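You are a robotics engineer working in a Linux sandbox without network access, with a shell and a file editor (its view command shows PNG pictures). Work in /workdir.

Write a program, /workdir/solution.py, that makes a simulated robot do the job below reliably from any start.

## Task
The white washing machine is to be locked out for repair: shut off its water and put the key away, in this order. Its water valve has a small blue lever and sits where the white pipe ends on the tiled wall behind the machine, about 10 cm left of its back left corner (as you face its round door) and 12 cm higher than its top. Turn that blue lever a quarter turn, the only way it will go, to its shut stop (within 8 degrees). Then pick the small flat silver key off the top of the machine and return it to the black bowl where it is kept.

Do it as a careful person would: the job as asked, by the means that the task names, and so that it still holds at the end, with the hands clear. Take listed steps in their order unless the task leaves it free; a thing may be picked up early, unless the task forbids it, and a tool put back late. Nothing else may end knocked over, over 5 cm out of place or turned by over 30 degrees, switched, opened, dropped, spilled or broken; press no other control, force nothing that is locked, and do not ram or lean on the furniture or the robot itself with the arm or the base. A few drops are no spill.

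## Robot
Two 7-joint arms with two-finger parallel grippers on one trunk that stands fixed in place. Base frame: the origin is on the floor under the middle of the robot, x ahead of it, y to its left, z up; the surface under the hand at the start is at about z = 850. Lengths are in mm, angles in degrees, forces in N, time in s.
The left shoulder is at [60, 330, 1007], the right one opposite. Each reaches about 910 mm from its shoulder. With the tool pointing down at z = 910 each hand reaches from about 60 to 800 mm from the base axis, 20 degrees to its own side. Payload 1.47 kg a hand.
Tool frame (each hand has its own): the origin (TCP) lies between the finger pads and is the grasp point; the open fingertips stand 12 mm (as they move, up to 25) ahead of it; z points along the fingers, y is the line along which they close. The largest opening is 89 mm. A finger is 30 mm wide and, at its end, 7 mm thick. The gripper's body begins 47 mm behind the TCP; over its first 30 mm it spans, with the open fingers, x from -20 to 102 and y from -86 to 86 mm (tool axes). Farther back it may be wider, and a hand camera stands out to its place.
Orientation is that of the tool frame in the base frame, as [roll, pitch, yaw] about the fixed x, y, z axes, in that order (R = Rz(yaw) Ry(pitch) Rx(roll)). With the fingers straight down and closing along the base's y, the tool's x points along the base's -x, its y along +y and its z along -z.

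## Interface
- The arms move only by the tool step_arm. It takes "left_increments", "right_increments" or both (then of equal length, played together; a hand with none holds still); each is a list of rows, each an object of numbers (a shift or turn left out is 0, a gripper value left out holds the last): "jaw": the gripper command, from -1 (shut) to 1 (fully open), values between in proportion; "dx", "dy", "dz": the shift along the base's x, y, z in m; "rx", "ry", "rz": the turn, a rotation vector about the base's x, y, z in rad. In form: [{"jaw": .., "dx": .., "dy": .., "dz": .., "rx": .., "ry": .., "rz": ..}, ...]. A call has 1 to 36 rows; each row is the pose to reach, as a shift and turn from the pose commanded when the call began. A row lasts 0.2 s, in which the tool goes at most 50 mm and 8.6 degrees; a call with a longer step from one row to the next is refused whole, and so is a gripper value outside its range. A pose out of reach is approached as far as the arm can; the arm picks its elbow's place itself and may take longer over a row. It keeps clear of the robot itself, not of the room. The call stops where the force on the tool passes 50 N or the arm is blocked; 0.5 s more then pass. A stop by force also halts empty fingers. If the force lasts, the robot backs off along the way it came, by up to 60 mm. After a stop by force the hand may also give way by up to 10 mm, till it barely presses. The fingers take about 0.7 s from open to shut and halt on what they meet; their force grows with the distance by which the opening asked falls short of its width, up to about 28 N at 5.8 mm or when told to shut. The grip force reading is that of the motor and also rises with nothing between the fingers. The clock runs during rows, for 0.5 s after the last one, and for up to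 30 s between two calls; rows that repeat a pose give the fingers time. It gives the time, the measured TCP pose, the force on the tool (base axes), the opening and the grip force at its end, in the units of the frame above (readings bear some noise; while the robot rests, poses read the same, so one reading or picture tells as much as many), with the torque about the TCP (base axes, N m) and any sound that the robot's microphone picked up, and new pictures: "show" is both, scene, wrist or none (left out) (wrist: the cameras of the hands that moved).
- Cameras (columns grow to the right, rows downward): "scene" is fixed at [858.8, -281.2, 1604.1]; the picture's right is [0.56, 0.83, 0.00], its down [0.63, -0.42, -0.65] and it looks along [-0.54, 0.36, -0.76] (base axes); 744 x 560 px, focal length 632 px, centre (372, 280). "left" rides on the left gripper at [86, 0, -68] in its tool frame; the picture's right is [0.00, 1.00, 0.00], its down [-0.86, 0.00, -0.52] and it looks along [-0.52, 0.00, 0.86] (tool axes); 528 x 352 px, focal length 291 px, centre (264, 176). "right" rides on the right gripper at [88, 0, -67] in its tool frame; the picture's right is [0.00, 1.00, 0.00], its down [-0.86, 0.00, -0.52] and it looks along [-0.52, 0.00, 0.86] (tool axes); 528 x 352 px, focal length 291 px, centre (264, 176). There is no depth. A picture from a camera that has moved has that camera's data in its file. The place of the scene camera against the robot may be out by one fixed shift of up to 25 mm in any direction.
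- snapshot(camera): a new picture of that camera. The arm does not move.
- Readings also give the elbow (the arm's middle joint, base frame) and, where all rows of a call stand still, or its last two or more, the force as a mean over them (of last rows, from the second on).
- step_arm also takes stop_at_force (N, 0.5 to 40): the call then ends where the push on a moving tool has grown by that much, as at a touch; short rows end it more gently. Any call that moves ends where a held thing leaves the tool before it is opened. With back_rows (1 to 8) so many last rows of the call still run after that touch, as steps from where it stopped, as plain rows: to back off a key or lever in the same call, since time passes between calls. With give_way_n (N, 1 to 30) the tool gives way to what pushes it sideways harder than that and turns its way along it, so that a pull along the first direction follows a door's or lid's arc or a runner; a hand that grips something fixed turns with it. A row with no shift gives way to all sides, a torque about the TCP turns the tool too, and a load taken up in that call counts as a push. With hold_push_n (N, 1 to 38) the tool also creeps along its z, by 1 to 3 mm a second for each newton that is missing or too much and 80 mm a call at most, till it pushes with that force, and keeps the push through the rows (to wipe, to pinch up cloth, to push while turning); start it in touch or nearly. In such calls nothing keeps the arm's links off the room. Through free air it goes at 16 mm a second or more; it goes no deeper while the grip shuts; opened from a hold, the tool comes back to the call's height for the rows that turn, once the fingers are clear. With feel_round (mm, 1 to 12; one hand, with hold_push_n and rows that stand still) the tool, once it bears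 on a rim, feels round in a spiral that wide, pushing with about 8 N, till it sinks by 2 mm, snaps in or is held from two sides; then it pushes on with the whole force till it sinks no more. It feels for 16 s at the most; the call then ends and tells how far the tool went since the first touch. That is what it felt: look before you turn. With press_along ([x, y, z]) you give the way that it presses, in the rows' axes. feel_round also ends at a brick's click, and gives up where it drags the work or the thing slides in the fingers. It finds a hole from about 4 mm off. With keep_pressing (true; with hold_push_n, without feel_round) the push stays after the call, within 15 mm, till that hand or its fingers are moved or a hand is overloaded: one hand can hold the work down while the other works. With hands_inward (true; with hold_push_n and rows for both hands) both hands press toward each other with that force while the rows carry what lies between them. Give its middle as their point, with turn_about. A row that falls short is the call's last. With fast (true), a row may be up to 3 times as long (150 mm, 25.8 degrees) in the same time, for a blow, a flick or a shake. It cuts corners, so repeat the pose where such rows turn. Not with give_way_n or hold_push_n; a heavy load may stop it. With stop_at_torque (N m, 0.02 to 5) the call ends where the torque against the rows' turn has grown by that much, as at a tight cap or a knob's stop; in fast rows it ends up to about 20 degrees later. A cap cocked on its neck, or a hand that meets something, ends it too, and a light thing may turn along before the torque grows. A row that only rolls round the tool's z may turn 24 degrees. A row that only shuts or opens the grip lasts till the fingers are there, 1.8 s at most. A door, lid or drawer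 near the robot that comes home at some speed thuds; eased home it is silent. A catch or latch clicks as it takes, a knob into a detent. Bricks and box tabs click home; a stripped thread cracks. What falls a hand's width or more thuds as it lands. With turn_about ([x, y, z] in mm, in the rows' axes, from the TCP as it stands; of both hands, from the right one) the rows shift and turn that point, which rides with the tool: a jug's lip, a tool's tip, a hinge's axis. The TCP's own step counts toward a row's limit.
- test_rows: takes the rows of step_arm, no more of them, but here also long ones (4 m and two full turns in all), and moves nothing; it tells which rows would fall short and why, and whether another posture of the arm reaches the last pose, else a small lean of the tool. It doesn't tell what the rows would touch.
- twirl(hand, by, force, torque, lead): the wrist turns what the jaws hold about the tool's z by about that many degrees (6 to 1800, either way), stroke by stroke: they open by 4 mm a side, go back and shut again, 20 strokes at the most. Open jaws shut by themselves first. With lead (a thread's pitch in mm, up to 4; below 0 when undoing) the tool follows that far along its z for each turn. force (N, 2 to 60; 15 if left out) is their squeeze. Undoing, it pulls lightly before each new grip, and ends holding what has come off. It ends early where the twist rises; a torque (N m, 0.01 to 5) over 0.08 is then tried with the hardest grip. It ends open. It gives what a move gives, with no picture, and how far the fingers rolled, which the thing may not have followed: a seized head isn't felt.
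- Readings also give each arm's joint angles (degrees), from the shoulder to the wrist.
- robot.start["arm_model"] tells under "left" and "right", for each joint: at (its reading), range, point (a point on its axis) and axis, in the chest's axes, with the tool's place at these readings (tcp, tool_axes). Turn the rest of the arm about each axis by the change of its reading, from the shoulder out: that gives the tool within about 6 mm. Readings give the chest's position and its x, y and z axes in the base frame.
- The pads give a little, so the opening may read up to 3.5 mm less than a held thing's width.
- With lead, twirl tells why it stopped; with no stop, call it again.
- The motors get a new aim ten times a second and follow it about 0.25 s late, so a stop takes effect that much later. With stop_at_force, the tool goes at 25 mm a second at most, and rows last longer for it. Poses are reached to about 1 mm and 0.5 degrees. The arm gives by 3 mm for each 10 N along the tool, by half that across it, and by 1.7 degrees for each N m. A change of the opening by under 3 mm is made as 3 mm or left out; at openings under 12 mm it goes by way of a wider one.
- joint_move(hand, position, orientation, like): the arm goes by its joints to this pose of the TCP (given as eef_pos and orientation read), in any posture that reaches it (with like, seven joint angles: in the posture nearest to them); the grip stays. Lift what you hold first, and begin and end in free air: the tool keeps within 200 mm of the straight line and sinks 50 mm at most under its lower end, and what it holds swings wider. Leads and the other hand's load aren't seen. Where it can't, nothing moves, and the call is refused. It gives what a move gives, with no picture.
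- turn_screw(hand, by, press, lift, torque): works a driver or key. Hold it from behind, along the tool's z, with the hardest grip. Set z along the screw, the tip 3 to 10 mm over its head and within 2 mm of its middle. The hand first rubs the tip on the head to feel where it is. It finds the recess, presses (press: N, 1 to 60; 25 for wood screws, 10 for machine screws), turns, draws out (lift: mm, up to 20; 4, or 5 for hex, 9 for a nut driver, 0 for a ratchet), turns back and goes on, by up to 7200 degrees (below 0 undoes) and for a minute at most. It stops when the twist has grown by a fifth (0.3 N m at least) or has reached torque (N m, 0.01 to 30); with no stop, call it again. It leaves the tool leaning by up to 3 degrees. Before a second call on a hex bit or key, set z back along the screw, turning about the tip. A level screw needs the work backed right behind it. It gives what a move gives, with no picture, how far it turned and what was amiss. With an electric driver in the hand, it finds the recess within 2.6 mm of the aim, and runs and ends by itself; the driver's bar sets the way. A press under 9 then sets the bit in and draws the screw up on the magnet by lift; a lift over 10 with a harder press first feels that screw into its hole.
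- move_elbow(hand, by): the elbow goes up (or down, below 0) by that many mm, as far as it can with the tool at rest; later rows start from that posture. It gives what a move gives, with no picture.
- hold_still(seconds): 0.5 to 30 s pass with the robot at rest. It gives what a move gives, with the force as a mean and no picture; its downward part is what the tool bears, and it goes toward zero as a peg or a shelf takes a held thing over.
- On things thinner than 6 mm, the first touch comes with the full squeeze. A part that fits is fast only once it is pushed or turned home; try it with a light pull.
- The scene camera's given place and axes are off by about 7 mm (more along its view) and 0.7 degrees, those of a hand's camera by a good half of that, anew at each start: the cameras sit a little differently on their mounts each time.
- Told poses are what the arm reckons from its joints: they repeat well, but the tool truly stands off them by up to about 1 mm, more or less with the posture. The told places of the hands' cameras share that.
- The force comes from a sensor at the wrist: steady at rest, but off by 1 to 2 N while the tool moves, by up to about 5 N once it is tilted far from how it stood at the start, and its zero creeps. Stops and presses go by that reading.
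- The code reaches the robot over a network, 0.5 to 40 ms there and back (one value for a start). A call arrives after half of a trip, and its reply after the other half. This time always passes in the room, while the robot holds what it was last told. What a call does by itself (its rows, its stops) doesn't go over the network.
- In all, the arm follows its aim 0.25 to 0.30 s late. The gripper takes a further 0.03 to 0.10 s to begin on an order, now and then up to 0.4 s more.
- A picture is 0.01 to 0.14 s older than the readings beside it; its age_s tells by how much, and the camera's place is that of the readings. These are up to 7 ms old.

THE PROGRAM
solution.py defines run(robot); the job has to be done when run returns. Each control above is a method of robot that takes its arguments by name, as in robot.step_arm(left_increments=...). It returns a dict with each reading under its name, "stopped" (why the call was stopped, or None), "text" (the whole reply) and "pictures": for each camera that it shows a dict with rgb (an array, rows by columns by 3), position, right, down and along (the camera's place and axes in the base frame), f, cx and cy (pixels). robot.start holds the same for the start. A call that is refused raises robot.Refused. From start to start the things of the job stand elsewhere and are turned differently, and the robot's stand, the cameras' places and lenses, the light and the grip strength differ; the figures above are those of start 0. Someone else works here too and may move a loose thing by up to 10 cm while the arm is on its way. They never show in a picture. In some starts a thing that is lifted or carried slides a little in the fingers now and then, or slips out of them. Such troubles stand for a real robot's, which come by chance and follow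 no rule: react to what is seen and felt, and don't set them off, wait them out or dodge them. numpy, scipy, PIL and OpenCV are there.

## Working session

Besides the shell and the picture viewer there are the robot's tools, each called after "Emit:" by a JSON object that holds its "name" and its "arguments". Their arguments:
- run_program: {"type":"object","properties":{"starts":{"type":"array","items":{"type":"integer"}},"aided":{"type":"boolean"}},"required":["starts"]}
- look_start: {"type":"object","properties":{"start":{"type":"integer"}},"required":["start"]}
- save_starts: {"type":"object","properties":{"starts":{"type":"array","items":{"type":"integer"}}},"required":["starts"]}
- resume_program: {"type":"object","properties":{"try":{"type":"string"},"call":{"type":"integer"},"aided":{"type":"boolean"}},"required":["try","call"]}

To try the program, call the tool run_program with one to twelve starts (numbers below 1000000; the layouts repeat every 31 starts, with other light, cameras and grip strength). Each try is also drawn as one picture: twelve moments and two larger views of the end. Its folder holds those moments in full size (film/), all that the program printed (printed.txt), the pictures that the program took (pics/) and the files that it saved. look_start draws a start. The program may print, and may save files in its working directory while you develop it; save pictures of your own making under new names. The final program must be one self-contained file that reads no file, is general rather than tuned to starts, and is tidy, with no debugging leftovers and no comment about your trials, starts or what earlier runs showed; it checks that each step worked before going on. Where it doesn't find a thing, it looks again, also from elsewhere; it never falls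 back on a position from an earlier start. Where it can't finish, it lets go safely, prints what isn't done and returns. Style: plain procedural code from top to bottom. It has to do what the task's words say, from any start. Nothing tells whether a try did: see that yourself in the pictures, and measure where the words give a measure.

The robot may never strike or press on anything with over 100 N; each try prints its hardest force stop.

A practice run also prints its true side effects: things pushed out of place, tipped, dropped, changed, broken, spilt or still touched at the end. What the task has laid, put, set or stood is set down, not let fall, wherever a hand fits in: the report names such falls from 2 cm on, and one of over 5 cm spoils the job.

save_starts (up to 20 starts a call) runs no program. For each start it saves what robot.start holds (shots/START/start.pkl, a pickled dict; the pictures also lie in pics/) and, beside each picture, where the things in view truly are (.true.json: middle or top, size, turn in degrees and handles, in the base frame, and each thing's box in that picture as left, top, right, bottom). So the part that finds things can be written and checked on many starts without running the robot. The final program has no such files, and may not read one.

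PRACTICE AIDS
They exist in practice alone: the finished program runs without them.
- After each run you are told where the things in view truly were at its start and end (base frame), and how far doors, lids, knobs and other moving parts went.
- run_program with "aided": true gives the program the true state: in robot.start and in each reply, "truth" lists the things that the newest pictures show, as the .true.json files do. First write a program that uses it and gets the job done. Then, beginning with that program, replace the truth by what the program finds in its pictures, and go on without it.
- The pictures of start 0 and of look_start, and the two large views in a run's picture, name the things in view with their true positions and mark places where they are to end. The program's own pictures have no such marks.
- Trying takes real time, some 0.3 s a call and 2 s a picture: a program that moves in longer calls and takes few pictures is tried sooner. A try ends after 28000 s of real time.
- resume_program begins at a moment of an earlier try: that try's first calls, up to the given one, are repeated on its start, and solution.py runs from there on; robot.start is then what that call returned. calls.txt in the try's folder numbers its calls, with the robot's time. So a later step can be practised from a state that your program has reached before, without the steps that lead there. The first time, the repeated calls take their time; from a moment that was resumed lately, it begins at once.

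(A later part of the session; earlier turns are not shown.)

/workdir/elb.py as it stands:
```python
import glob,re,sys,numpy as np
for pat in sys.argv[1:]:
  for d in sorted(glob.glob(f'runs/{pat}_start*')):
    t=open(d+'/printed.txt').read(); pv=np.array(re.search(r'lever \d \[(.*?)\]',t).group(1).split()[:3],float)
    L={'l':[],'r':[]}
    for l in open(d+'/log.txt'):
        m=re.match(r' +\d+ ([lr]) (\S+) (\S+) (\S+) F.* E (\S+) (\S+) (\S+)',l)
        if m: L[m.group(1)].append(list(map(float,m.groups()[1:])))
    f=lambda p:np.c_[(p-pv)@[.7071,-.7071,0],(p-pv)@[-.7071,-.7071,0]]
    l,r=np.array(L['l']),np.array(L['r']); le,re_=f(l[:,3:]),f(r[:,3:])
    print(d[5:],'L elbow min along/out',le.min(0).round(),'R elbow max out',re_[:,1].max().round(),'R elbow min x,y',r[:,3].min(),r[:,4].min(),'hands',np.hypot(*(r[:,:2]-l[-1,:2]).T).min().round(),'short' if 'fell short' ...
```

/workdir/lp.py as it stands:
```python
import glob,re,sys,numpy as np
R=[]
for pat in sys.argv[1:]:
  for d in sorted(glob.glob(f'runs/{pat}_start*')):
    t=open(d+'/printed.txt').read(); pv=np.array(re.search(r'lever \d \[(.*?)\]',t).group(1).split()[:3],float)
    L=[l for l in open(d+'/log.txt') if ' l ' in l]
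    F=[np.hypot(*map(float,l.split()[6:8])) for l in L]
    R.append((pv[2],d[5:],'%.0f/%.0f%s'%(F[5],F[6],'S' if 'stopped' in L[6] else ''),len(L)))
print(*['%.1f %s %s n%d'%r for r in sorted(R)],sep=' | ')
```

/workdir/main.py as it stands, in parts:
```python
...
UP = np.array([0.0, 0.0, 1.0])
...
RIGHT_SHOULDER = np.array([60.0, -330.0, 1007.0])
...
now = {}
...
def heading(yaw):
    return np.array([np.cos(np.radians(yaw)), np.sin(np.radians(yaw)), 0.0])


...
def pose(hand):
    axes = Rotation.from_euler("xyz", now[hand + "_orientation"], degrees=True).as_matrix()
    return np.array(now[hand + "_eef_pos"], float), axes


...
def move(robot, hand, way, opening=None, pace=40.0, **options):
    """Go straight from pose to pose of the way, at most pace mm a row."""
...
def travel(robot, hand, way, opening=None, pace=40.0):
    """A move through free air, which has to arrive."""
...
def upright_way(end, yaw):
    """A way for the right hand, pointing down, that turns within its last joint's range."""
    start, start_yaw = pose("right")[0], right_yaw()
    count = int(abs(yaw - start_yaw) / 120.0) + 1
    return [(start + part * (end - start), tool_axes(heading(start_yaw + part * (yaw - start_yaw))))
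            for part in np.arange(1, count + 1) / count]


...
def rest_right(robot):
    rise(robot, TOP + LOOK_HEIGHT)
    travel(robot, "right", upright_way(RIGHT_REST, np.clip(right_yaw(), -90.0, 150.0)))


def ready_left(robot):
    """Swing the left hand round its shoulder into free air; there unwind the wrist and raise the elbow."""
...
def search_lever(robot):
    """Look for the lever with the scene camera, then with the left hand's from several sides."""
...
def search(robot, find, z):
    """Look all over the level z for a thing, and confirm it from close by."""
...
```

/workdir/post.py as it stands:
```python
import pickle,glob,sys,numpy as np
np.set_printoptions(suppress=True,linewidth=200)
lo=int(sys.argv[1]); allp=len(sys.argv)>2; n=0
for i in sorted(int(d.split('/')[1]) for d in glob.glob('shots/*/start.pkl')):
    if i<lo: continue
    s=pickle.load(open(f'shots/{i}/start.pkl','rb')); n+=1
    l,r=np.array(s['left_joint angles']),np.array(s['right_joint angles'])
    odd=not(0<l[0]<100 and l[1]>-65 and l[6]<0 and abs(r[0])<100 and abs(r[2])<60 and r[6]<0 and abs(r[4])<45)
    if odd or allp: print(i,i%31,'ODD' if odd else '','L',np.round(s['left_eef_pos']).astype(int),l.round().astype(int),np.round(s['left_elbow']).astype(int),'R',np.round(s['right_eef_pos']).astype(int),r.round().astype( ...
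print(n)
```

Emit:
{"name": "run_program", "arguments": {"starts": [98,129,253,284,315,160,99,103,97,102]}}

```text
start 98: the program ran to its end; ended at 90 s after 59 calls; force stops 0; side effects: none; picture: runs/033_start98/film.png
truly, at the start (base frame, mm): washer water lever middle [542.0, 300.0, 970.0], turned to 90.0 degrees (shut 0.0, open 90.0); door key middle [404.0, -58.0, 851.0], turned -15.0 degrees; black bowl middle [612.0, 46.0, 878.0], turned -45.0 degrees
truly, at the end (base frame, mm): washer water lever middle [498.0, 300.0, 970.0], turned to 0.0 degrees (shut 0.0, open 90.0); door key middle [607.0, 49.0, 858.0], turned -15.0 degrees; black bowl middle [612.0, 46.0, 878.0], turned -45.0 degrees; washing machine soap drawer middle [363.0, -145.0, 770.0], slid to 0.0 (shut 0.0, open 200.0); washing machine program dial middle [426.0, -337.0, 776.0], turned to 0.0 degrees (shut 0.0, open 315.0); round wooden board middle [624.0, -279.0, 858.0], turned -15.0 degrees
truly, parts that move: washer water lever turns from 0 (shut) to 90 (open) degrees: 90 at the start, -0 to 90 on the way, 0 at the end; washing machine soap drawer slides from 0 (shut) to 200 (open) mm: 0 at the start, 0 to 0 on the way, 0 at the end; washing machine program dial turns from 0 (shut) to 315 (open) degrees: 0 at the start, 0 to 0 on the way, 0 at the end
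ready 9.9 [320.2, 180.4, 1157.3] [  32.  -31.   -1.  114.   -1.   97. -104.] [-29.9, 386.8, 1284.9] None
lever 3 [519.5 321.8 970.2 -45.1] rms 0.53
The water is shut off: the lever has turned by 90 degrees.
calib [611.3  47.6  -2.2  -0.5] res 0.4
pinch 8.3/1.2 2.8 -> 2.4
The key slipped on the way.
The key lies in the bowl.

start 129: the program ran to its end; ended at 90 s after 58 calls; force stops 0; side effects: none; picture: runs/033_start129/film.png
truly, at the start (base frame, mm): washer water lever middle [542.0, 300.0, 970.0], turned to 90.0 degrees (shut 0.0, open 90.0); door key middle [404.0, -58.0, 851.0], turned -15.0 degrees; black bowl middle [612.0, 46.0, 878.0], turned -45.0 degrees; washing machine soap drawer middle [363.0, -145.0, 770.0], slid to 0.0 (shut 0.0, open 200.0)
truly, at the end (base frame, mm): washer water lever middle [498.0, 300.0, 970.0], turned to -0.0 degrees (shut 0.0, open 90.0); door key middle [606.0, 49.0, 858.0], turned -15.0 degrees; black bowl middle [612.0, 46.0, 878.0], turned -45.0 degrees; washing machine soap drawer middle [363.0, -145.0, 770.0], slid to 0.0 (shut 0.0, open 200.0); round wooden board middle [624.0, -279.0, 858.0], turned -15.0 degrees
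truly, parts that move: washer water lever turns from 0 (shut) to 90 (open) degrees: 90 at the start, -0 to 90 on the way, -0 at the end; washing machine soap drawer slides from 0 (shut) to 200 (open) mm: 0 at the start, 0 to 0 on the way, 0 at the end; washing machine program dial turns from 0 (shut) to 315 (open) degrees: 0 at the start, 0 to 0 on the way, 0 at the end
ready 8.8 [319.8, 180.4, 1157.6] [  31.  -31.   -1.  114.   -0.   97. -104.] [-30.1, 386.0, 1285.1] None
lever 3 [519.2 321.9 970.  -44.6] rms 0.46
The water is shut off: the lever has turned by 91 degrees.
calib [611.6  47.3  -3.1  -1.5] res 0.3
pinch 10.9 2.4 -> 2.9
The key lies in the bowl.

start 253: the program ran to its end; ended at 90 s after 57 calls; force stops 0; side effects: none; picture: runs/033_start253/film.png
truly, at the start (base frame, mm): washer water lever middle [542.0, 300.0, 970.0], turned to 90.0 degrees (shut 0.0, open 90.0); door key middle [404.0, -58.0, 851.0], turned -15.0 degrees; black bowl middle [612.0, 46.0, 878.0], turned -45.0 degrees; washing machine soap drawer middle [363.0, -145.0, 770.0], slid to 0.0 (shut 0.0, open 200.0); round wooden board middle [624.0, -279.0, 858.0], turned -15.0 degrees; washing machine program dial middle [426.0, -337.0, 776.0], turned to 0.0 degrees (shut 0.0, open 315.0)
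truly, at the end (base frame, mm): washer water lever middle [498.0, 300.0, 970.0], turned to -0.0 degrees (shut 0.0, open 90.0); door key middle [606.0, 49.0, 858.0], turned -16.0 degrees; black bowl middle [612.0, 46.0, 878.0], turned -45.0 degrees; washing machine soap drawer middle [363.0, -145.0, 770.0], slid to 0.0 (shut 0.0, open 200.0)
truly, parts that move: washer water lever turns from 0 (shut) to 90 (open) degrees: 90 at the start, -0 to 90 on the way, -0 at the end; washing machine soap drawer slides from 0 (shut) to 200 (open) mm: 0 at the start, 0 to 0 on the way, 0 at the end; washing machine program dial turns from 0 (shut) to 315 (open) degrees: 0 at the start, 0 to 0 on the way, 0 at the end
ready 9.0 [320.1, 180.0, 1157.0] [  31.  -31.   -1.  114.   -0.   97. -105.] [-30.9, 385.2, 1285.2] None
lever 3 [519.2 321.7 970.  -45.8] rms 0.39
The water is shut off: the lever has turned by 89 degrees.
calib [610.4  47.2  -3.6   2.5] res 0.9
pinch 10.2 2.3 -> 2.6
The key lies in the bowl.

start 284: the program ran to its end; ended at 95 s after 62 calls; force stops 0; side effects: none; picture: runs/033_start284/film.png
truly, at the start (base frame, mm): washer water lever middle [542.0, 300.0, 970.0], turned to 90.0 degrees (shut 0.0, open 90.0); door key middle [404.0, -58.0, 851.0], turned -15.0 degrees; black bowl middle [612.0, 46.0, 878.0], turned -45.0 degrees; washing machine soap drawer middle [363.0, -145.0, 770.0], slid to 0.0 (shut 0.0, open 200.0)
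truly, at the end (base frame, mm): washer water lever middle [498.0, 300.0, 970.0], turned to -0.0 degrees (shut 0.0, open 90.0); door key middle [608.0, 49.0, 858.0], turned -15.0 degrees; black bowl middle [612.0, 46.0, 878.0], turned -45.0 degrees; washing machine soap drawer middle [363.0, -145.0, 770.0], slid to 0.0 (shut 0.0, open 200.0)
truly, parts that move: washer water lever turns from 0 (shut) to 90 (open) degrees: 90 at the start, -0 to 90 on the way, -0 at the end; washing machine soap drawer slides from 0 (shut) to 200 (open) mm: 0 at the start, 0 to 0 on the way, 0 at the end; washing machine program dial turns from 0 (shut) to 315 (open) degrees: 0 at the start, 0 to 0 on the way, 0 at the end
ready 10.6 [319.9, 179.7, 1157.2] [  31.  -31.   -1.  114.   -0.   97. -104.] [-31.0, 386.3, 1285.1] None
lever 3 [518.4 321.7 970.1 -45.3] rms 0.37
The water is shut off: the lever has turned by 89 degrees.
calib [611.2  48.2   6.5   0.4] res 0.8
pinch 5.7 1.9 -> 1.6
The key lies in the bowl.

start 315: the program ran to its end; ended at 133 s after 90 calls; force stops 0; side effects: none; picture: runs/033_start315/film.png
truly, at the start (base frame, mm): washer water lever middle [542.0, 300.0, 970.0], turned to 90.0 degrees (shut 0.0, open 90.0); door key middle [404.0, -58.0, 851.0], turned -15.0 degrees; black bowl middle [612.0, 46.0, 878.0], turned -45.0 degrees
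truly, at the end (base frame, mm): washer water lever middle [498.0, 300.0, 970.0], turned to 0.0 degrees (shut 0.0, open 90.0); door key middle [604.0, 48.0, 858.0], turned -16.0 degrees; black bowl middle [612.0, 46.0, 878.0], turned -45.0 degrees; washing machine soap drawer middle [363.0, -145.0, 770.0], slid to 0.0 (shut 0.0, open 200.0)
truly, parts that move: washer water lever turns from 0 (shut) to 90 (open) degrees: 90 at the start, -0 to 90 on the way, 0 at the end; washing machine soap drawer slides from 0 (shut) to 200 (open) mm: 0 at the start, 0 to 0 on the way, 0 at the end; washing machine program dial turns from 0 (shut) to 315 (open) degrees: 0 at the start, 0 to 0 on the way, 0 at the end
ready 11.5 [320.1, 180.7, 1157.0] [  31.  -31.   -0.  114.   -0.   97. -105.] [-31.2, 385.0, 1285.0] None
lever 3 [520.4 322.4 970.1 -44.7] rms 0.53
The water is shut off: the lever has turned by 90 degrees.
calib [611.   45.9   5.   -1.2] res 0.6
pinch 7.2 10.4 9.8 7.9 8.7/0.3 4.8 7.9 1.4 8.6 8.4/1.1 7.9 2.6 -> 2.6
The key lies in the bowl.

start 160: the program ran to its end; ended at 100 s after 69 calls; force stops 0; side effects: none; picture: runs/033_start160/film.png
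truly, at the start (base frame, mm): washer water lever middle [542.0, 300.0, 970.0], turned to 90.0 degrees (shut 0.0, open 90.0); door key middle [404.0, -58.0, 851.0], turned -15.0 degrees; black bowl middle [612.0, 46.0, 878.0], turned -45.0 degrees
truly, at the end (base frame, mm): washer water lever middle [498.0, 300.0, 970.0], turned to 0.0 degrees (shut 0.0, open 90.0); door key middle [605.0, 47.0, 858.0], turned -16.0 degrees; black bowl middle [612.0, 46.0, 878.0], turned -45.0 degrees; washing machine soap drawer middle [363.0, -145.0, 770.0], slid to 0.0 (shut 0.0, open 200.0); washing machine program dial middle [426.0, -338.0, 776.0], turned to 0.0 degrees (shut 0.0, open 315.0); round wooden board middle [624.0, -279.0, 858.0], turned -15.0 degrees
truly, parts that move: washer water lever turns from 0 (shut) to 90 (open) degrees: 90 at the start, -0 to 90 on the way, 0 at the end; washing machine soap drawer slides from 0 (shut) to 200 (open) mm: 0 at the start, 0 to 0 on the way, 0 at the end; washing machine program dial turns from 0 (shut) to 315 (open) degrees: 0 at the start, 0 to 0 on the way, 0 at the end
ready 5.3 [320.7, 179.9, 1157.3] [  31.  -31.   -1.  114.   -0.   97. -105.] [-29.9, 384.0, 1285.0] None
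lever 3 [520.1 322.  970.  -44.7] rms 0.38
The water is shut off: the lever has turned by 90 degrees.
calib [611.6  45.1   3.4   1.6] res 0.2
pinch 0.0 7.2 0.7 0.6 2.6 -> 2.2
The key lies in the bowl.

start 99: the program ran to its end; ended at 90 s after 61 calls; force stops 0; side effects: none; picture: runs/033_start99/film.png
truly, at the start (base frame, mm): washer water lever middle [506.0, 194.0, 970.0], turned to 90.0 degrees (shut 0.0, open 90.0); door key middle [346.0, -195.0, 851.0], turned 79.0 degrees; black bowl middle [539.0, 27.0, 878.0], turned -48.0 degrees
truly, at the end (base frame, mm): washer water lever middle [462.0, 194.0, 970.0], turned to 0.0 degrees (shut 0.0, open 90.0); door key middle [539.0, 22.0, 858.0], turned 79.0 degrees; black bowl middle [539.0, 27.0, 878.0], turned -48.0 degrees; round wooden board middle [589.0, -385.0, 858.0], turned -15.0 degrees
truly, parts that move: washer water lever turns from 0 (shut) to 90 (open) degrees: 90 at the start, -0 to 90 on the way, 0 at the end
ready 4.0 [320.3, 180.4, 1156.7] [  31.  -31.   -1.  114.   -0.   97. -105.] [-30.9, 385.1, 1284.9] None
lever 3 [484.5 215.5 970.1 -45.9] rms 0.41
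The water is shut off: the lever has turned by 89 degrees.
calib [538.6  26.   -5.9   1.1] res 1.4
pinch 8.5 15.6 3.0 -> 3.1
The key lies in the bowl.

start 103: the program ran to its end; ended at 84 s after 58 calls; force stops 0; side effects: none; picture: runs/033_start103/film.png
truly, at the start (base frame, mm): washer water lever middle [506.0, 194.0, 970.0], turned to 90.0 degrees (shut 0.0, open 90.0); door key middle [402.0, -75.0, 851.0], turned 105.0 degrees; black bowl middle [532.0, 23.0, 878.0], turned 137.0 degrees
truly, at the end (base frame, mm): washer water lever middle [462.0, 194.0, 970.0], turned to -0.0 degrees (shut 0.0, open 90.0); door key middle [534.0, 17.0, 858.0], turned 103.0 degrees; black bowl middle [532.0, 23.0, 878.0], turned 137.0 degrees; round wooden board middle [589.0, -385.0, 858.0], turned -15.0 degrees; washing machine program dial middle [391.0, -443.0, 776.0], turned to 0.0 degrees (shut 0.0, open 315.0)
truly, parts that move: washer water lever turns from 0 (shut) to 90 (open) degrees: 90 at the start, -0 to 90 on the way, -0 at the end; washing machine program dial turns from 0 (shut) to 315 (open) degrees: 0 at the start, 0 to 0 on the way, 0 at the end
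ready 4.0 [320.1, 180.1, 1157.3] [  30.  -31.   -0.  114.   -0.   97. -105.] [-31.9, 384.0, 1285.0] None
lever 3 [484.1 216.4 969.9 -44.6] rms 0.64
The water is shut off: the lever has turned by 91 degrees.
calib [532.1  22.5   3.5  -0.4] res 2.2
pinch 8.2/4.9 8.2/3.3 -> 3.8
The key lies in the bowl.

start 97: the program ran to its end; ended at 84 s after 59 calls; force stops 0; side effects: none; picture: runs/033_start97/film.png
truly, at the start (base frame, mm): washer water lever middle [542.0, 229.0, 970.0], turned to 90.0 degrees (shut 0.0, open 90.0); door key middle [486.0, -71.0, 851.0], turned -50.0 degrees; black bowl middle [612.0, -25.0, 878.0], turned -45.0 degrees
truly, at the end (base frame, mm): washer water lever middle [498.0, 229.0, 970.0], turned to 0.0 degrees (shut 0.0, open 90.0); door key middle [608.0, -21.0, 858.0], turned -50.0 degrees; black bowl middle [612.0, -25.0, 878.0], turned -45.0 degrees; washing machine soap drawer middle [363.0, -216.0, 770.0], slid to 0.0 (shut 0.0, open 200.0)
truly, parts that move: washer water lever turns from 0 (shut) to 90 (open) degrees: 90 at the start, -0 to 90 on the way, 0 at the end; washing machine program dial turns from 0 (shut) to 315 (open) degrees: 0 at the start, 0 to 0 on the way, 0 at the end; washing machine soap drawer slides from 0 (shut) to 200 (open) mm: 0 at the start, 0 to 0 on the way, 0 at the end
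ready 4.0 [319.9, 179.2, 1157.1] [  31.  -31.   -0.  114.   -0.   97. -104.] [-31.1, 385.1, 1285.0] None
lever 3 [519.8 251.  969.9 -44.6] rms 0.43
The water is shut off: the lever has turned by 89 degrees.
calib [611.5 -25.6   0.3   2.7] res 0.1
pinch 8.5/2.0 2.8 -> 2.7
The key lies in the bowl.

start 102: the program ran to its end; ended at 88 s after 59 calls; force stops 0; side effects: none; picture: runs/033_start102/film.png
truly, at the start (base frame, mm): washer water lever middle [542.0, 229.0, 970.0], turned to 90.0 degrees (shut 0.0, open 90.0); door key middle [307.0, -236.0, 851.0], turned -119.0 degrees; black bowl middle [612.0, -25.0, 878.0], turned -45.0 degrees
truly, at the end (base frame, mm): washer water lever middle [498.0, 229.0, 970.0], turned to -0.0 degrees (shut 0.0, open 90.0); door key middle [614.0, -18.0, 858.0], turned -119.0 degrees; black bowl middle [612.0, -25.0, 878.0], turned -45.0 degrees; washing machine program dial middle [426.0, -408.0, 776.0], turned to 0.0 degrees (shut 0.0, open 315.0); round wooden board middle [624.0, -350.0, 858.0], turned -15.0 degrees
truly, parts that move: washer water lever turns from 0 (shut) to 90 (open) degrees: 90 at the start, -0 to 90 on the way, -0 at the end; washing machine soap drawer slides from 0 (shut) to 200 (open) mm: 0 at the start, 0 to 0 on the way, 0 at the end; washing machine program dial turns from 0 (shut) to 315 (open) degrees: 0 at the start, 0 to 0 on the way, 0 at the end
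ready 4.0 [320.4, 179.7, 1156.7] [  31.  -31.   -0.  114.   -0.   97. -104.] [-30.8, 385.0, 1285.2] None
lever 3 [519.6 250.8 970.2 -45.8] rms 0.56
The water is shut off: the lever has turned by 89 degrees.
calib [611.1 -25.4   0.1   1. ] res 1.2
pinch 12.1 2.5 -> 2.9
The key lies in the bowl.
```

```bash
cd /workdir; ls runs | grep '^032'; tail -18 runs/033_start98/log.txt | cut -c1-230; python lp.py 031 033 2>&1 | tail -1; python elb.py 033; ls runs/033_start98/pics | grep png | tail -4
```

```text
  69 r 416.7 -56.6 874.9 F -1.4 0.8 7.6 w 13.0 0.1 y-16 J 65 4 -28 130 2 47 52 E 109 -282 1297 
  70 r 416.7 -56.6 874.9 F -1.5 0.6 7.4 w 13.0 0.0 y-16 J 65 4 -28 130 2 47 52 E 109 -282 1297 
  71 r 416.3 -58.9 874.9 F -2.9 -3.6 9.0 w 8.3 1.2 y-16 J 65 3 -28 130 2 47 52 E 109 -283 1297 
  73 r 416.2 -58.9 875.1 F 0.0 0.4 0.8 w 13.0 0.1 y-16 J 65 3 -28 130 2 47 52 E 109 -283 1297 
  74 r 416.3 -58.6 875.0 F -3.3 -2.0 8.7 w 13.7 0.7 y-16 J 65 3 -28 130 2 47 52 E 109 -283 1297 
  75 r 416.7 -58.3 874.9 F -1.7 -1.5 8.1 w 7.9 2.8 y-16 J 65 4 -28 130 2 47 52 E 109 -282 1297 
  76 r 416.0 -58.1 887.1 F -0.3 0.3 -0.2 w 7.9 2.4 y-16 J 65 2 -28 129 1 49 52 E 106 -289 1298 
  78 r 415.7 -58.5 940.2 F -0.2 0.2 -0.1 w 7.9 2.7 y-16 J 65 -3 -27 124 -2 58 54 E 95 -311 1302 
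  80 r 619.0 45.6 927.9 F -0.3 0.3 0.1 w 7.9 3.0 y-16 J 46 48 -24 56 18 79 42 E 247 -164 1169 
bowl? 0.65 [614.4  45.9  70.9]
  82 r 618.7 45.7 888.4 F -0.1 0.0 0.4 w 6.8 0.1 y-16 J 47 48 -23 62 18 73 42 E 246 -160 1166 stopped in row 4 (right hand): the held 
  83 r 618.6 45.8 888.4 F -0.2 -0.2 0.4 w 15.5 0.1 y-16 J 47 48 -23 62 18 73 42 E 246 -160 1166 
  84 r 618.7 45.7 948.9 F 0.2 0.1 -1.0 w 15.5 0.2 y-16 J 45 48 -23 53 17 82 43 E 250 -167 1169 
  85 r 606.1 40.3 1007.0 F -0.5 0.0 -0.4 w 21.6 0.1 y-16 J 45 45 -23 48 16 90 44 E 246 -175 1180 
bowl? 0.82 [612.5  47.8  72.7]
  86 r 605.1 42.7 1006.3 F -0.1 -0.1 -0.1 w 21.6 0.1 y-16 J 45 45 -23 47 16 90 44 E 246 -174 1179 
key? 0.85 [604.8  51.4 345.1] 857.0
  90 r 339.9 -229.3 1156.9 F -0.2 0.2 0.0 w 21.6 0.1 y-16 J 54 -35 -21 114 -12 99 51 E 0 -445 1275 
AttributeError: 'NoneType' object has no attribute 'group'
033_start102 L elbow min along/out [-507.  245.] R elbow max out 928.0 R elbow min x,y -83.0 -588.0 hands 354.0 
033_start103 L elbow min along/out [-512.  167.] R elbow max out 811.0 R elbow min x,y -44.0 -447.0 hands 258.0 
033_start129 L elbow min along/out [-481.  298.] R elbow max out 906.0 R elbow min x,y -33.0 -432.0 hands 349.0 
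033_start160 L elbow min along/out [-482.  151.] R elbow max out 912.0 R elbow min x,y -30.0 -443.0 hands 335.0 
033_start253 L elbow min along/out [-483.  298.] R elbow max out 909.0 R elbow min x,y -44.0 -440.0 hands 353.0 
033_start284 L elbow min along/out [-482.  298.] R elbow max out 891.0 R elbow min x,y -36.0 -385.0 hands 342.0 
033_start315 L elbow min along/out [-482.  298.] R elbow max out 908.0 R elbow min x,y -30.0 -431.0 hands 324.0 
033_start97 L elbow min along/out [-504.  189.] R elbow max out 856.0 R elbow min x,y -37.0 -427.0 hands 322.0 
033_start98 L elbow min along/out [-482.  298.] R elbow max out 910.0 R elbow min x,y -30.0 -445.0 hands 349.0 
033_start99 L elbow min along/out [-516.  148.] R elbow max out 808.0 R elbow min x,y -39.0 -514.0 hands 284.0 
043_right.png
062_right.png
068_right.png
070_right.png
```

View /workdir/runs/033_start98/film.png

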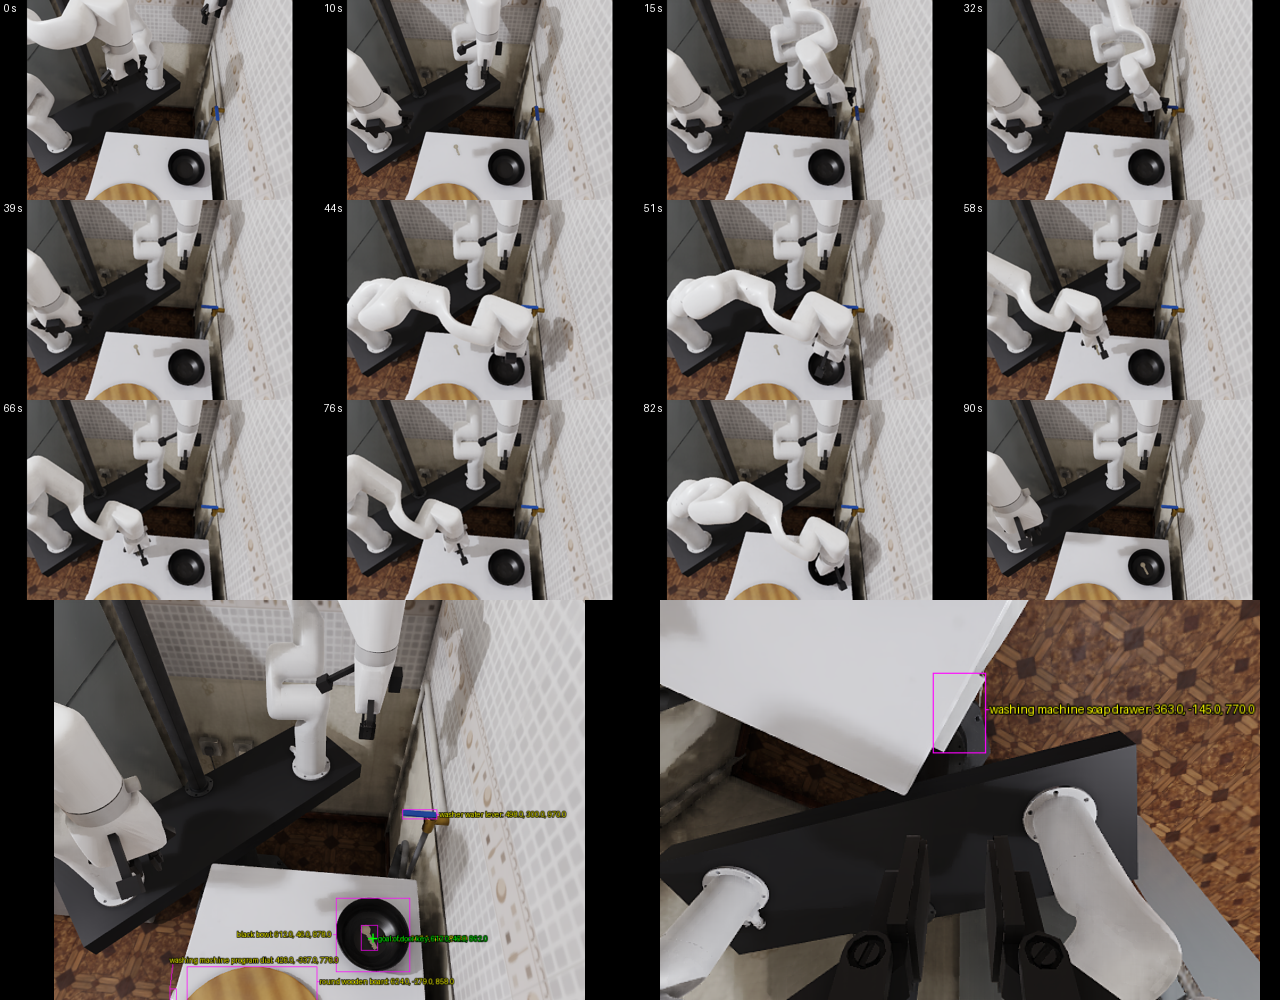

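```bash
cd /workdir; cat > h_fridge.py <<'E'

def shut_valve(robot):
    rest_right(robot)
    ready_left(robot)
    return search_lever(robot)

def put_key_away(robot):
    for h in (20.0, 45.0, 70.0):
        far = RIGHT_SHOULDER + 290.0 * heading(h) + 100.0 * UP
        if h > 60: far = RIGHT_SHOULDER + 240.0 * heading(h) + 100.0 * UP
        travel(robot, "right", upright_way(far, h))
        now.update(robot.move_elbow(hand="right", by=200.0))
        at, axes = pose("right")
        for d in (220.0, 190.0, 160.0, 130.0):
            stopped = move(robot, "right", [(RIGHT_SHOULDER + d * heading(h) + 100.0 * UP, axes)], pace=6.0)
            if stopped:
                break
        e = np.array(now["right_elbow"])
        print(h, d, "elbow", e.round(), "out", round((np.array(PIVOT[0]) - e)[:2].sum() * 0.7071), (stopped or "")[:90])
        move(robot, "right", [(at, axes)])

PIVOT = []
_run = run
def run(robot):
    PIVOT.append([520.0, 322.0 if robot.start["left_eef_pos"][1] > 280 else 251.0, 970.0])
    _run(robot)
E
cat main.py h_fridge.py > solution.py
```

```text
(no output)
```

Emit:
{"name": "run_program", "arguments": {"starts": [9,5], "aided": true}}

```text
start 9: the program ran to its end; ended at 38 s after 22 calls; force stops 0; side effects: none; picture: runs/034_start9/film.png
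truly, at the start (base frame, mm): washer water lever middle [542.0, 229.0, 970.0], turned to 90.0 degrees (shut 0.0, open 90.0); door key middle [307.0, -235.0, 851.0], turned -119.0 degrees; black bowl middle [612.0, -25.0, 878.0], turned -45.0 degrees; washing machine soap drawer middle [363.0, -216.0, 770.0], slid to 0.0 (shut 0.0, open 200.0)
truly, at the end (base frame, mm): washer water lever middle [542.0, 229.0, 970.0], turned to 90.0 degrees (shut 0.0, open 90.0); door key middle [307.0, -235.0, 851.0], turned -119.0 degrees; black bowl middle [612.0, -25.0, 878.0], turned -45.0 degrees; washing machine soap drawer middle [363.0, -216.0, 770.0], slid to 0.0 (shut 0.0, open 200.0); washing machine program dial middle [426.0, -408.0, 776.0], turned to 0.0 degrees (shut 0.0, open 315.0); round wooden board middle [625.0, -350.0, 858.0], turned -15.0 degrees
truly, parts that move: washer water lever turns from 0 (shut) to 90 (open) degrees: 90 at the start, 90 to 90 on the way, 90 at the end; washing machine soap drawer slides from 0 (shut) to 200 (open) mm: 0 at the start, 0 to 0 on the way, 0 at the end; washing machine program dial turns from 0 (shut) to 315 (open) degrees: 0 at the start, 0 to 0 on the way, 0 at the end
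ready 4.3 [320.1, 179.6, 1156.4] [  31.  -31.   -0.  114.   -0.   97. -105.] [-30.9, 385.1, 1285.0] None
20.0 190.0 elbow [-135. -356. 1231.] out 892 stopped in row 5 (right hand): the arm was blocked (forearm on something outside); the com
45.0 190.0 elbow [ -99. -433. 1237.] out 921 stopped in row 5 (right hand): the arm was blocked (upper arm on something outside); the c
70.0 130.0 elbow [ -56. -538. 1186.] out 965 stopped in row 5 (right hand): the arm was blocked (upper arm on something outside); the c
The key lies in the bowl.

start 5: the program ran to its end; ended at 25 s after 14 calls; force stops 0; side effects: none; picture: runs/034_start5/film.png
truly, at the start (base frame, mm): washer water lever middle [542.0, 300.0, 970.0], turned to 90.0 degrees (shut 0.0, open 90.0); door key middle [404.0, -58.0, 851.0], turned -15.0 degrees; black bowl middle [612.0, 46.0, 878.0], turned -45.0 degrees
truly, at the end (base frame, mm): washer water lever middle [542.0, 300.0, 970.0], turned to 90.0 degrees (shut 0.0, open 90.0); door key middle [404.0, -58.0, 851.0], turned -15.0 degrees; black bowl middle [612.0, 46.0, 878.0], turned -45.0 degrees; washing machine soap drawer middle [363.0, -145.0, 770.0], slid to 0.0 (shut 0.0, open 200.0); washing machine program dial middle [426.0, -337.0, 776.0], turned to 0.0 degrees (shut 0.0, open 315.0); round wooden board middle [624.0, -279.0, 858.0], turned -15.0 degrees
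truly, parts that move: washer water lever turns from 0 (shut) to 90 (open) degrees: 90 at the start, 90 to 90 on the way, 90 at the end; washing machine soap drawer slides from 0 (shut) to 200 (open) mm: 0 at the start, 0 to 0 on the way, 0 at the end; washing machine program dial turns from 0 (shut) to 315 (open) degrees: 0 at the start, 0 to 0 on the way, 0 at the end
ready 5.5 [320.2, 179.3, 1157.0] [  31.  -31.   -0.  114.   -0.   97. -104.] [-30.1, 384.0, 1285.0] None
20.0 220.0 elbow [-115. -330. 1248.] out 910 stopped in row 12 (right hand): the arm was blocked (upper arm on something outside); the 
45.0 220.0 elbow [ -86. -385. 1261.] out 928 stopped in row 9 (right hand): the arm was blocked (upper arm on something outside); the c
Not done: the key is not put away (the right hand did not get to [ 142. -104. 1107.]: stopped in row 4 (right hand): the arm was blocked; the commanded pose is now the measured one).
```

Emit:
{"name": "save_starts", "arguments": {"starts": [105,106,107,108,109,110,111,112,113,114,115,116,117,118,119,120,121,122,123,124]}}

```text
shots/105: start.pkl, pics/000_scene.true.json, pics/000_right.true.json, pics/000_left.true.json
shots/106: start.pkl, pics/000_scene.true.json, pics/000_right.true.json, pics/000_left.true.json
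shots/107: start.pkl, pics/000_scene.true.json, pics/000_right.true.json, pics/000_left.true.json
shots/108: start.pkl, pics/000_scene.true.json, pics/000_right.true.json, pics/000_left.true.json
shots/109: start.pkl, pics/000_scene.true.json, pics/000_right.true.json, pics/000_left.true.json
shots/110: start.pkl, pics/000_scene.true.json, pics/000_right.true.json, pics/000_left.true.json
shots/111: start.pkl, pics/000_scene.true.json, pics/000_right.true.json, pics/000_left.true.json
shots/112: start.pkl, pics/000_scene.true.json, pics/000_right.true.json, pics/000_left.true.json
shots/113: start.pkl, pics/000_scene.true.json, pics/000_right.true.json, pics/000_left.true.json
shots/114: start.pkl, pics/000_scene.true.json, pics/000_right.true.json, pics/000_left.true.json
shots/115: start.pkl, pics/000_scene.true.json, pics/000_right.true.json, pics/000_left.true.json
shots/116: start.pkl, pics/000_scene.true.json, pics/000_right.true.json, pics/000_left.true.json
shots/117: start.pkl, pics/000_scene.true.json, pics/000_right.true.json, pics/000_left.true.json
shots/118: start.pkl, pics/000_scene.true.json, pics/000_right.true.json, pics/000_left.true.json
shots/119: start.pkl, pics/000_scene.true.json, pics/000_right.true.json, pics/000_left.true.json
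shots/120: start.pkl, pics/000_scene.true.json, pics/000_right.true.json, pics/000_left.true.json
shots/121: start.pkl, pics/000_scene.true.json, pics/000_right.true.json, pics/000_left.true.json
shots/122: start.pkl, pics/000_scene.true.json, pics/000_right.true.json, pics/000_left.true.json
shots/123: start.pkl, pics/000_scene.true.json, pics/000_right.true.json, pics/000_left.true.json
shots/124: start.pkl, pics/000_scene.true.json, pics/000_right.true.json, pics/000_left.true.json
```

Emit:
{"name": "save_starts", "arguments": {"starts": [136,141,149,151,152,167,172,180,182,183,198,203,211,213,214,229,234,242,244,245]}}

```text
shots/136: start.pkl, pics/000_scene.true.json, pics/000_right.true.json, pics/000_left.true.json
shots/141: start.pkl, pics/000_scene.true.json, pics/000_right.true.json, pics/000_left.true.json
shots/149: start.pkl, pics/000_scene.true.json, pics/000_right.true.json, pics/000_left.true.json
shots/151: start.pkl, pics/000_scene.true.json, pics/000_right.true.json, pics/000_left.true.json
shots/152: start.pkl, pics/000_scene.true.json, pics/000_right.true.json, pics/000_left.true.json
shots/167: start.pkl, pics/000_scene.true.json, pics/000_right.true.json, pics/000_left.true.json
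shots/172: start.pkl, pics/000_scene.true.json, pics/000_right.true.json, pics/000_left.true.json
shots/180: start.pkl, pics/000_scene.true.json, pics/000_right.true.json, pics/000_left.true.json
shots/182: start.pkl, pics/000_scene.true.json, pics/000_right.true.json, pics/000_left.true.json
shots/183: start.pkl, pics/000_scene.true.json, pics/000_right.true.json, pics/000_left.true.json
shots/198: start.pkl, pics/000_scene.true.json, pics/000_right.true.json, pics/000_left.true.json
shots/203: start.pkl, pics/000_scene.true.json, pics/000_right.true.json, pics/000_left.true.json
shots/211: start.pkl, pics/000_scene.true.json, pics/000_right.true.json, pics/000_left.true.json
shots/213: start.pkl, pics/000_scene.true.json, pics/000_right.true.json, pics/000_left.true.json
shots/214: start.pkl, pics/000_scene.true.json, pics/000_right.true.json, pics/000_left.true.json
shots/229: start.pkl, pics/000_scene.true.json, pics/000_right.true.json, pics/000_left.true.json
shots/234: start.pkl, pics/000_scene.true.json, pics/000_right.true.json, pics/000_left.true.json
shots/242: start.pkl, pics/000_scene.true.json, pics/000_right.true.json, pics/000_left.true.json
shots/244: start.pkl, pics/000_scene.true.json, pics/000_right.true.json, pics/000_left.true.json
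shots/245: start.pkl, pics/000_scene.true.json, pics/000_right.true.json, pics/000_left.true.json
```

```bash
cd /workdir; cp main.py solution.py; python post.py 105; cat > fr.py <<'E'
import glob,re,sys,numpy as np
n=np.array([-.917,-.398]); R=[]
for pat in sys.argv[1:]:
  for d in sorted(glob.glob(f'runs/{pat}_start*')):
    m=re.search(r'lever \d \[(.*?)\]',open(d+'/printed.txt').read())
    if not m: continue
    pv=np.array(m.group(1).split()[:2],float); lim=264+n@(pv-[520,251]); best=(999,)
    for l in open(d+'/log.txt'):
        m=re.match(r' +\d+ (elbow )?r (\S+) (\S+) (\S+) .* E (\S+) (\S+) (\S+)',l)
        if m:
            e=np.array(m.groups()[4:6],float); g=lim-n@e
            if g<best[0]: best=(g,d[5:],re.sub(r'F .* y',' y',l.strip())[:100])
    R.append(best)
for r in sorted(R)[:22]: print('%.0f %s %s'%r)
print(len(R))
E
python fr.py '02[5-8]' '03[013]'
```

```text
129 5 ODD L [ 367  366 1141] [-58 -39  31 115  20  99 150] [   4  189 1263] R [ 320  -13 1193] [  44   -8    6   88    1  100 -130]
141 17 ODD L [ 400  332 1125] [-63 -39  40 114  24  97 154] [  21  180 1261] R [ 386  -67 1204] [  35   -6    4   83    0  102 -141]
253 5 ODD L [ 357  378 1117] [-54 -40  28 121  18  95 150] [  -9  191 1261] R [ 458  -68 1135] [  26    1    8   88    0   91 -146]
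284 5 ODD L [ 203  587 1143] [-50 -34  -7 118  -4  95 124] [ -21  243 1280] R [ 392    0 1181] [  39    3    6   78    0   99 -135]
315 5 ODD L [ 202  587 1176] [-41 -32 -12 110  -7 101 127] [ -32  265 1283] R [ 320  -13 1203] [  46   -7    4   86    1  102 -130]
49
11 031_start83 47 r 295.4 -256.7 949.2  y-71 J 43 -50 -22 157 -18 72 105 E -69 -477 1231
11 027_start21 76 r 290.2 -240.1 949.9  y-32 J 21 -47 0 158 0 69 53 E -105 -393 1246
13 025_start52 49 r 290.6 -243.1 949.8  y-30 J 40 -49 -16 157 -13 71 64 E -74 -462 1238
16 026_start71 55 r 297.9 -248.5 951.0  y62 J 40 -48 -18 156 -14 70 -29 E -70 -462 1240
17 033_start102 54 r 299.7 -250.1 950.7  y61 J 32 -46 -12 156 -9 69 -34 E -83 -431 1248
19 025_start40 59 r 300.3 -247.2 950.2  y61 J 26 -45 -6 156 -4 68 -38 E -91 -407 1252
20 030_start82 45 r 309.6 -268.8 949.7  y-66 J 24 -44 -9 156 -7 68 86 E -90 -406 1252
26 031_start88 47 elbow r 309.5 -250.2 949.6 J 35 -44 -15 155 -11 68 93 E -70 -436 1253
29 025_start32 48 r 268.8 -183.8 949.2  y-71 J 42 -45 -6 157 -4 68 110 E -63 -446 1252
29 026_start32 47 r 267.6 -180.0 950.6  y-71 J 42 -44 -5 156 -4 68 110 E -63 -445 1253
31 026_start63 53 r 292.1 -205.3 949.9  y-7 J 32 -42 -3 155 -3 67 38 E -73 -417 1259
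43 025_start57 46 elbow r 323.7 -251.0 949.5 J 22 -39 -4 154 -3 66 85 E -74 -388 1267
45 028_start1 136 r 292.9 -203.9 951.0  y-7 J 54 -46 -22 155 -16 69 51 E -28 -482 1247
48 027_start1 48 r 300.8 -197.8 949.4  y-71 J 43 -40 -12 154 -9 66 108 E -43 -441 1263
49 033_start160 2 r 339.6 -230.6 1156.7  y150 J 33 -32 -9 115 -5 97 -125 E -30 -399 1282
49 033_start129 2 r 339.5 -230.4 1157.1  y150 J 31 -32 -8 115 -4 97 -126 E -33 -394 1283
50 033_start315 2 r 339.5 -230.1 1156.5  y150 J 33 -32 -8 114 -4 98 -125 E -30 -397 1283
50 033_start98 2 r 339.7 -230.5 1156.3  y150 J 33 -32 -9 114 -4 97 -125 E -30 -399 1282
50 026_start36 2 r 340.1 -230.6 1157.2  y150 J 28 -32 -5 114 -3 97 -127 E -36 -386 1283
51 025_start36 2 r 340.1 -231.0 1156.9  y150 J 28 -32 -5 114 -3 97 -127 E -36 -386 1283
51 033_start253 2 r 339.7 -230.4 1155.5  y150 J 18 -32 1 115 0 97 -131 E -44 -364 1284
52 033_start284 3 r 340.3 -229.4 1157.3  y150 J 28 -32 -5 114 -3 97 -127 E -35 -385 1283
73
```

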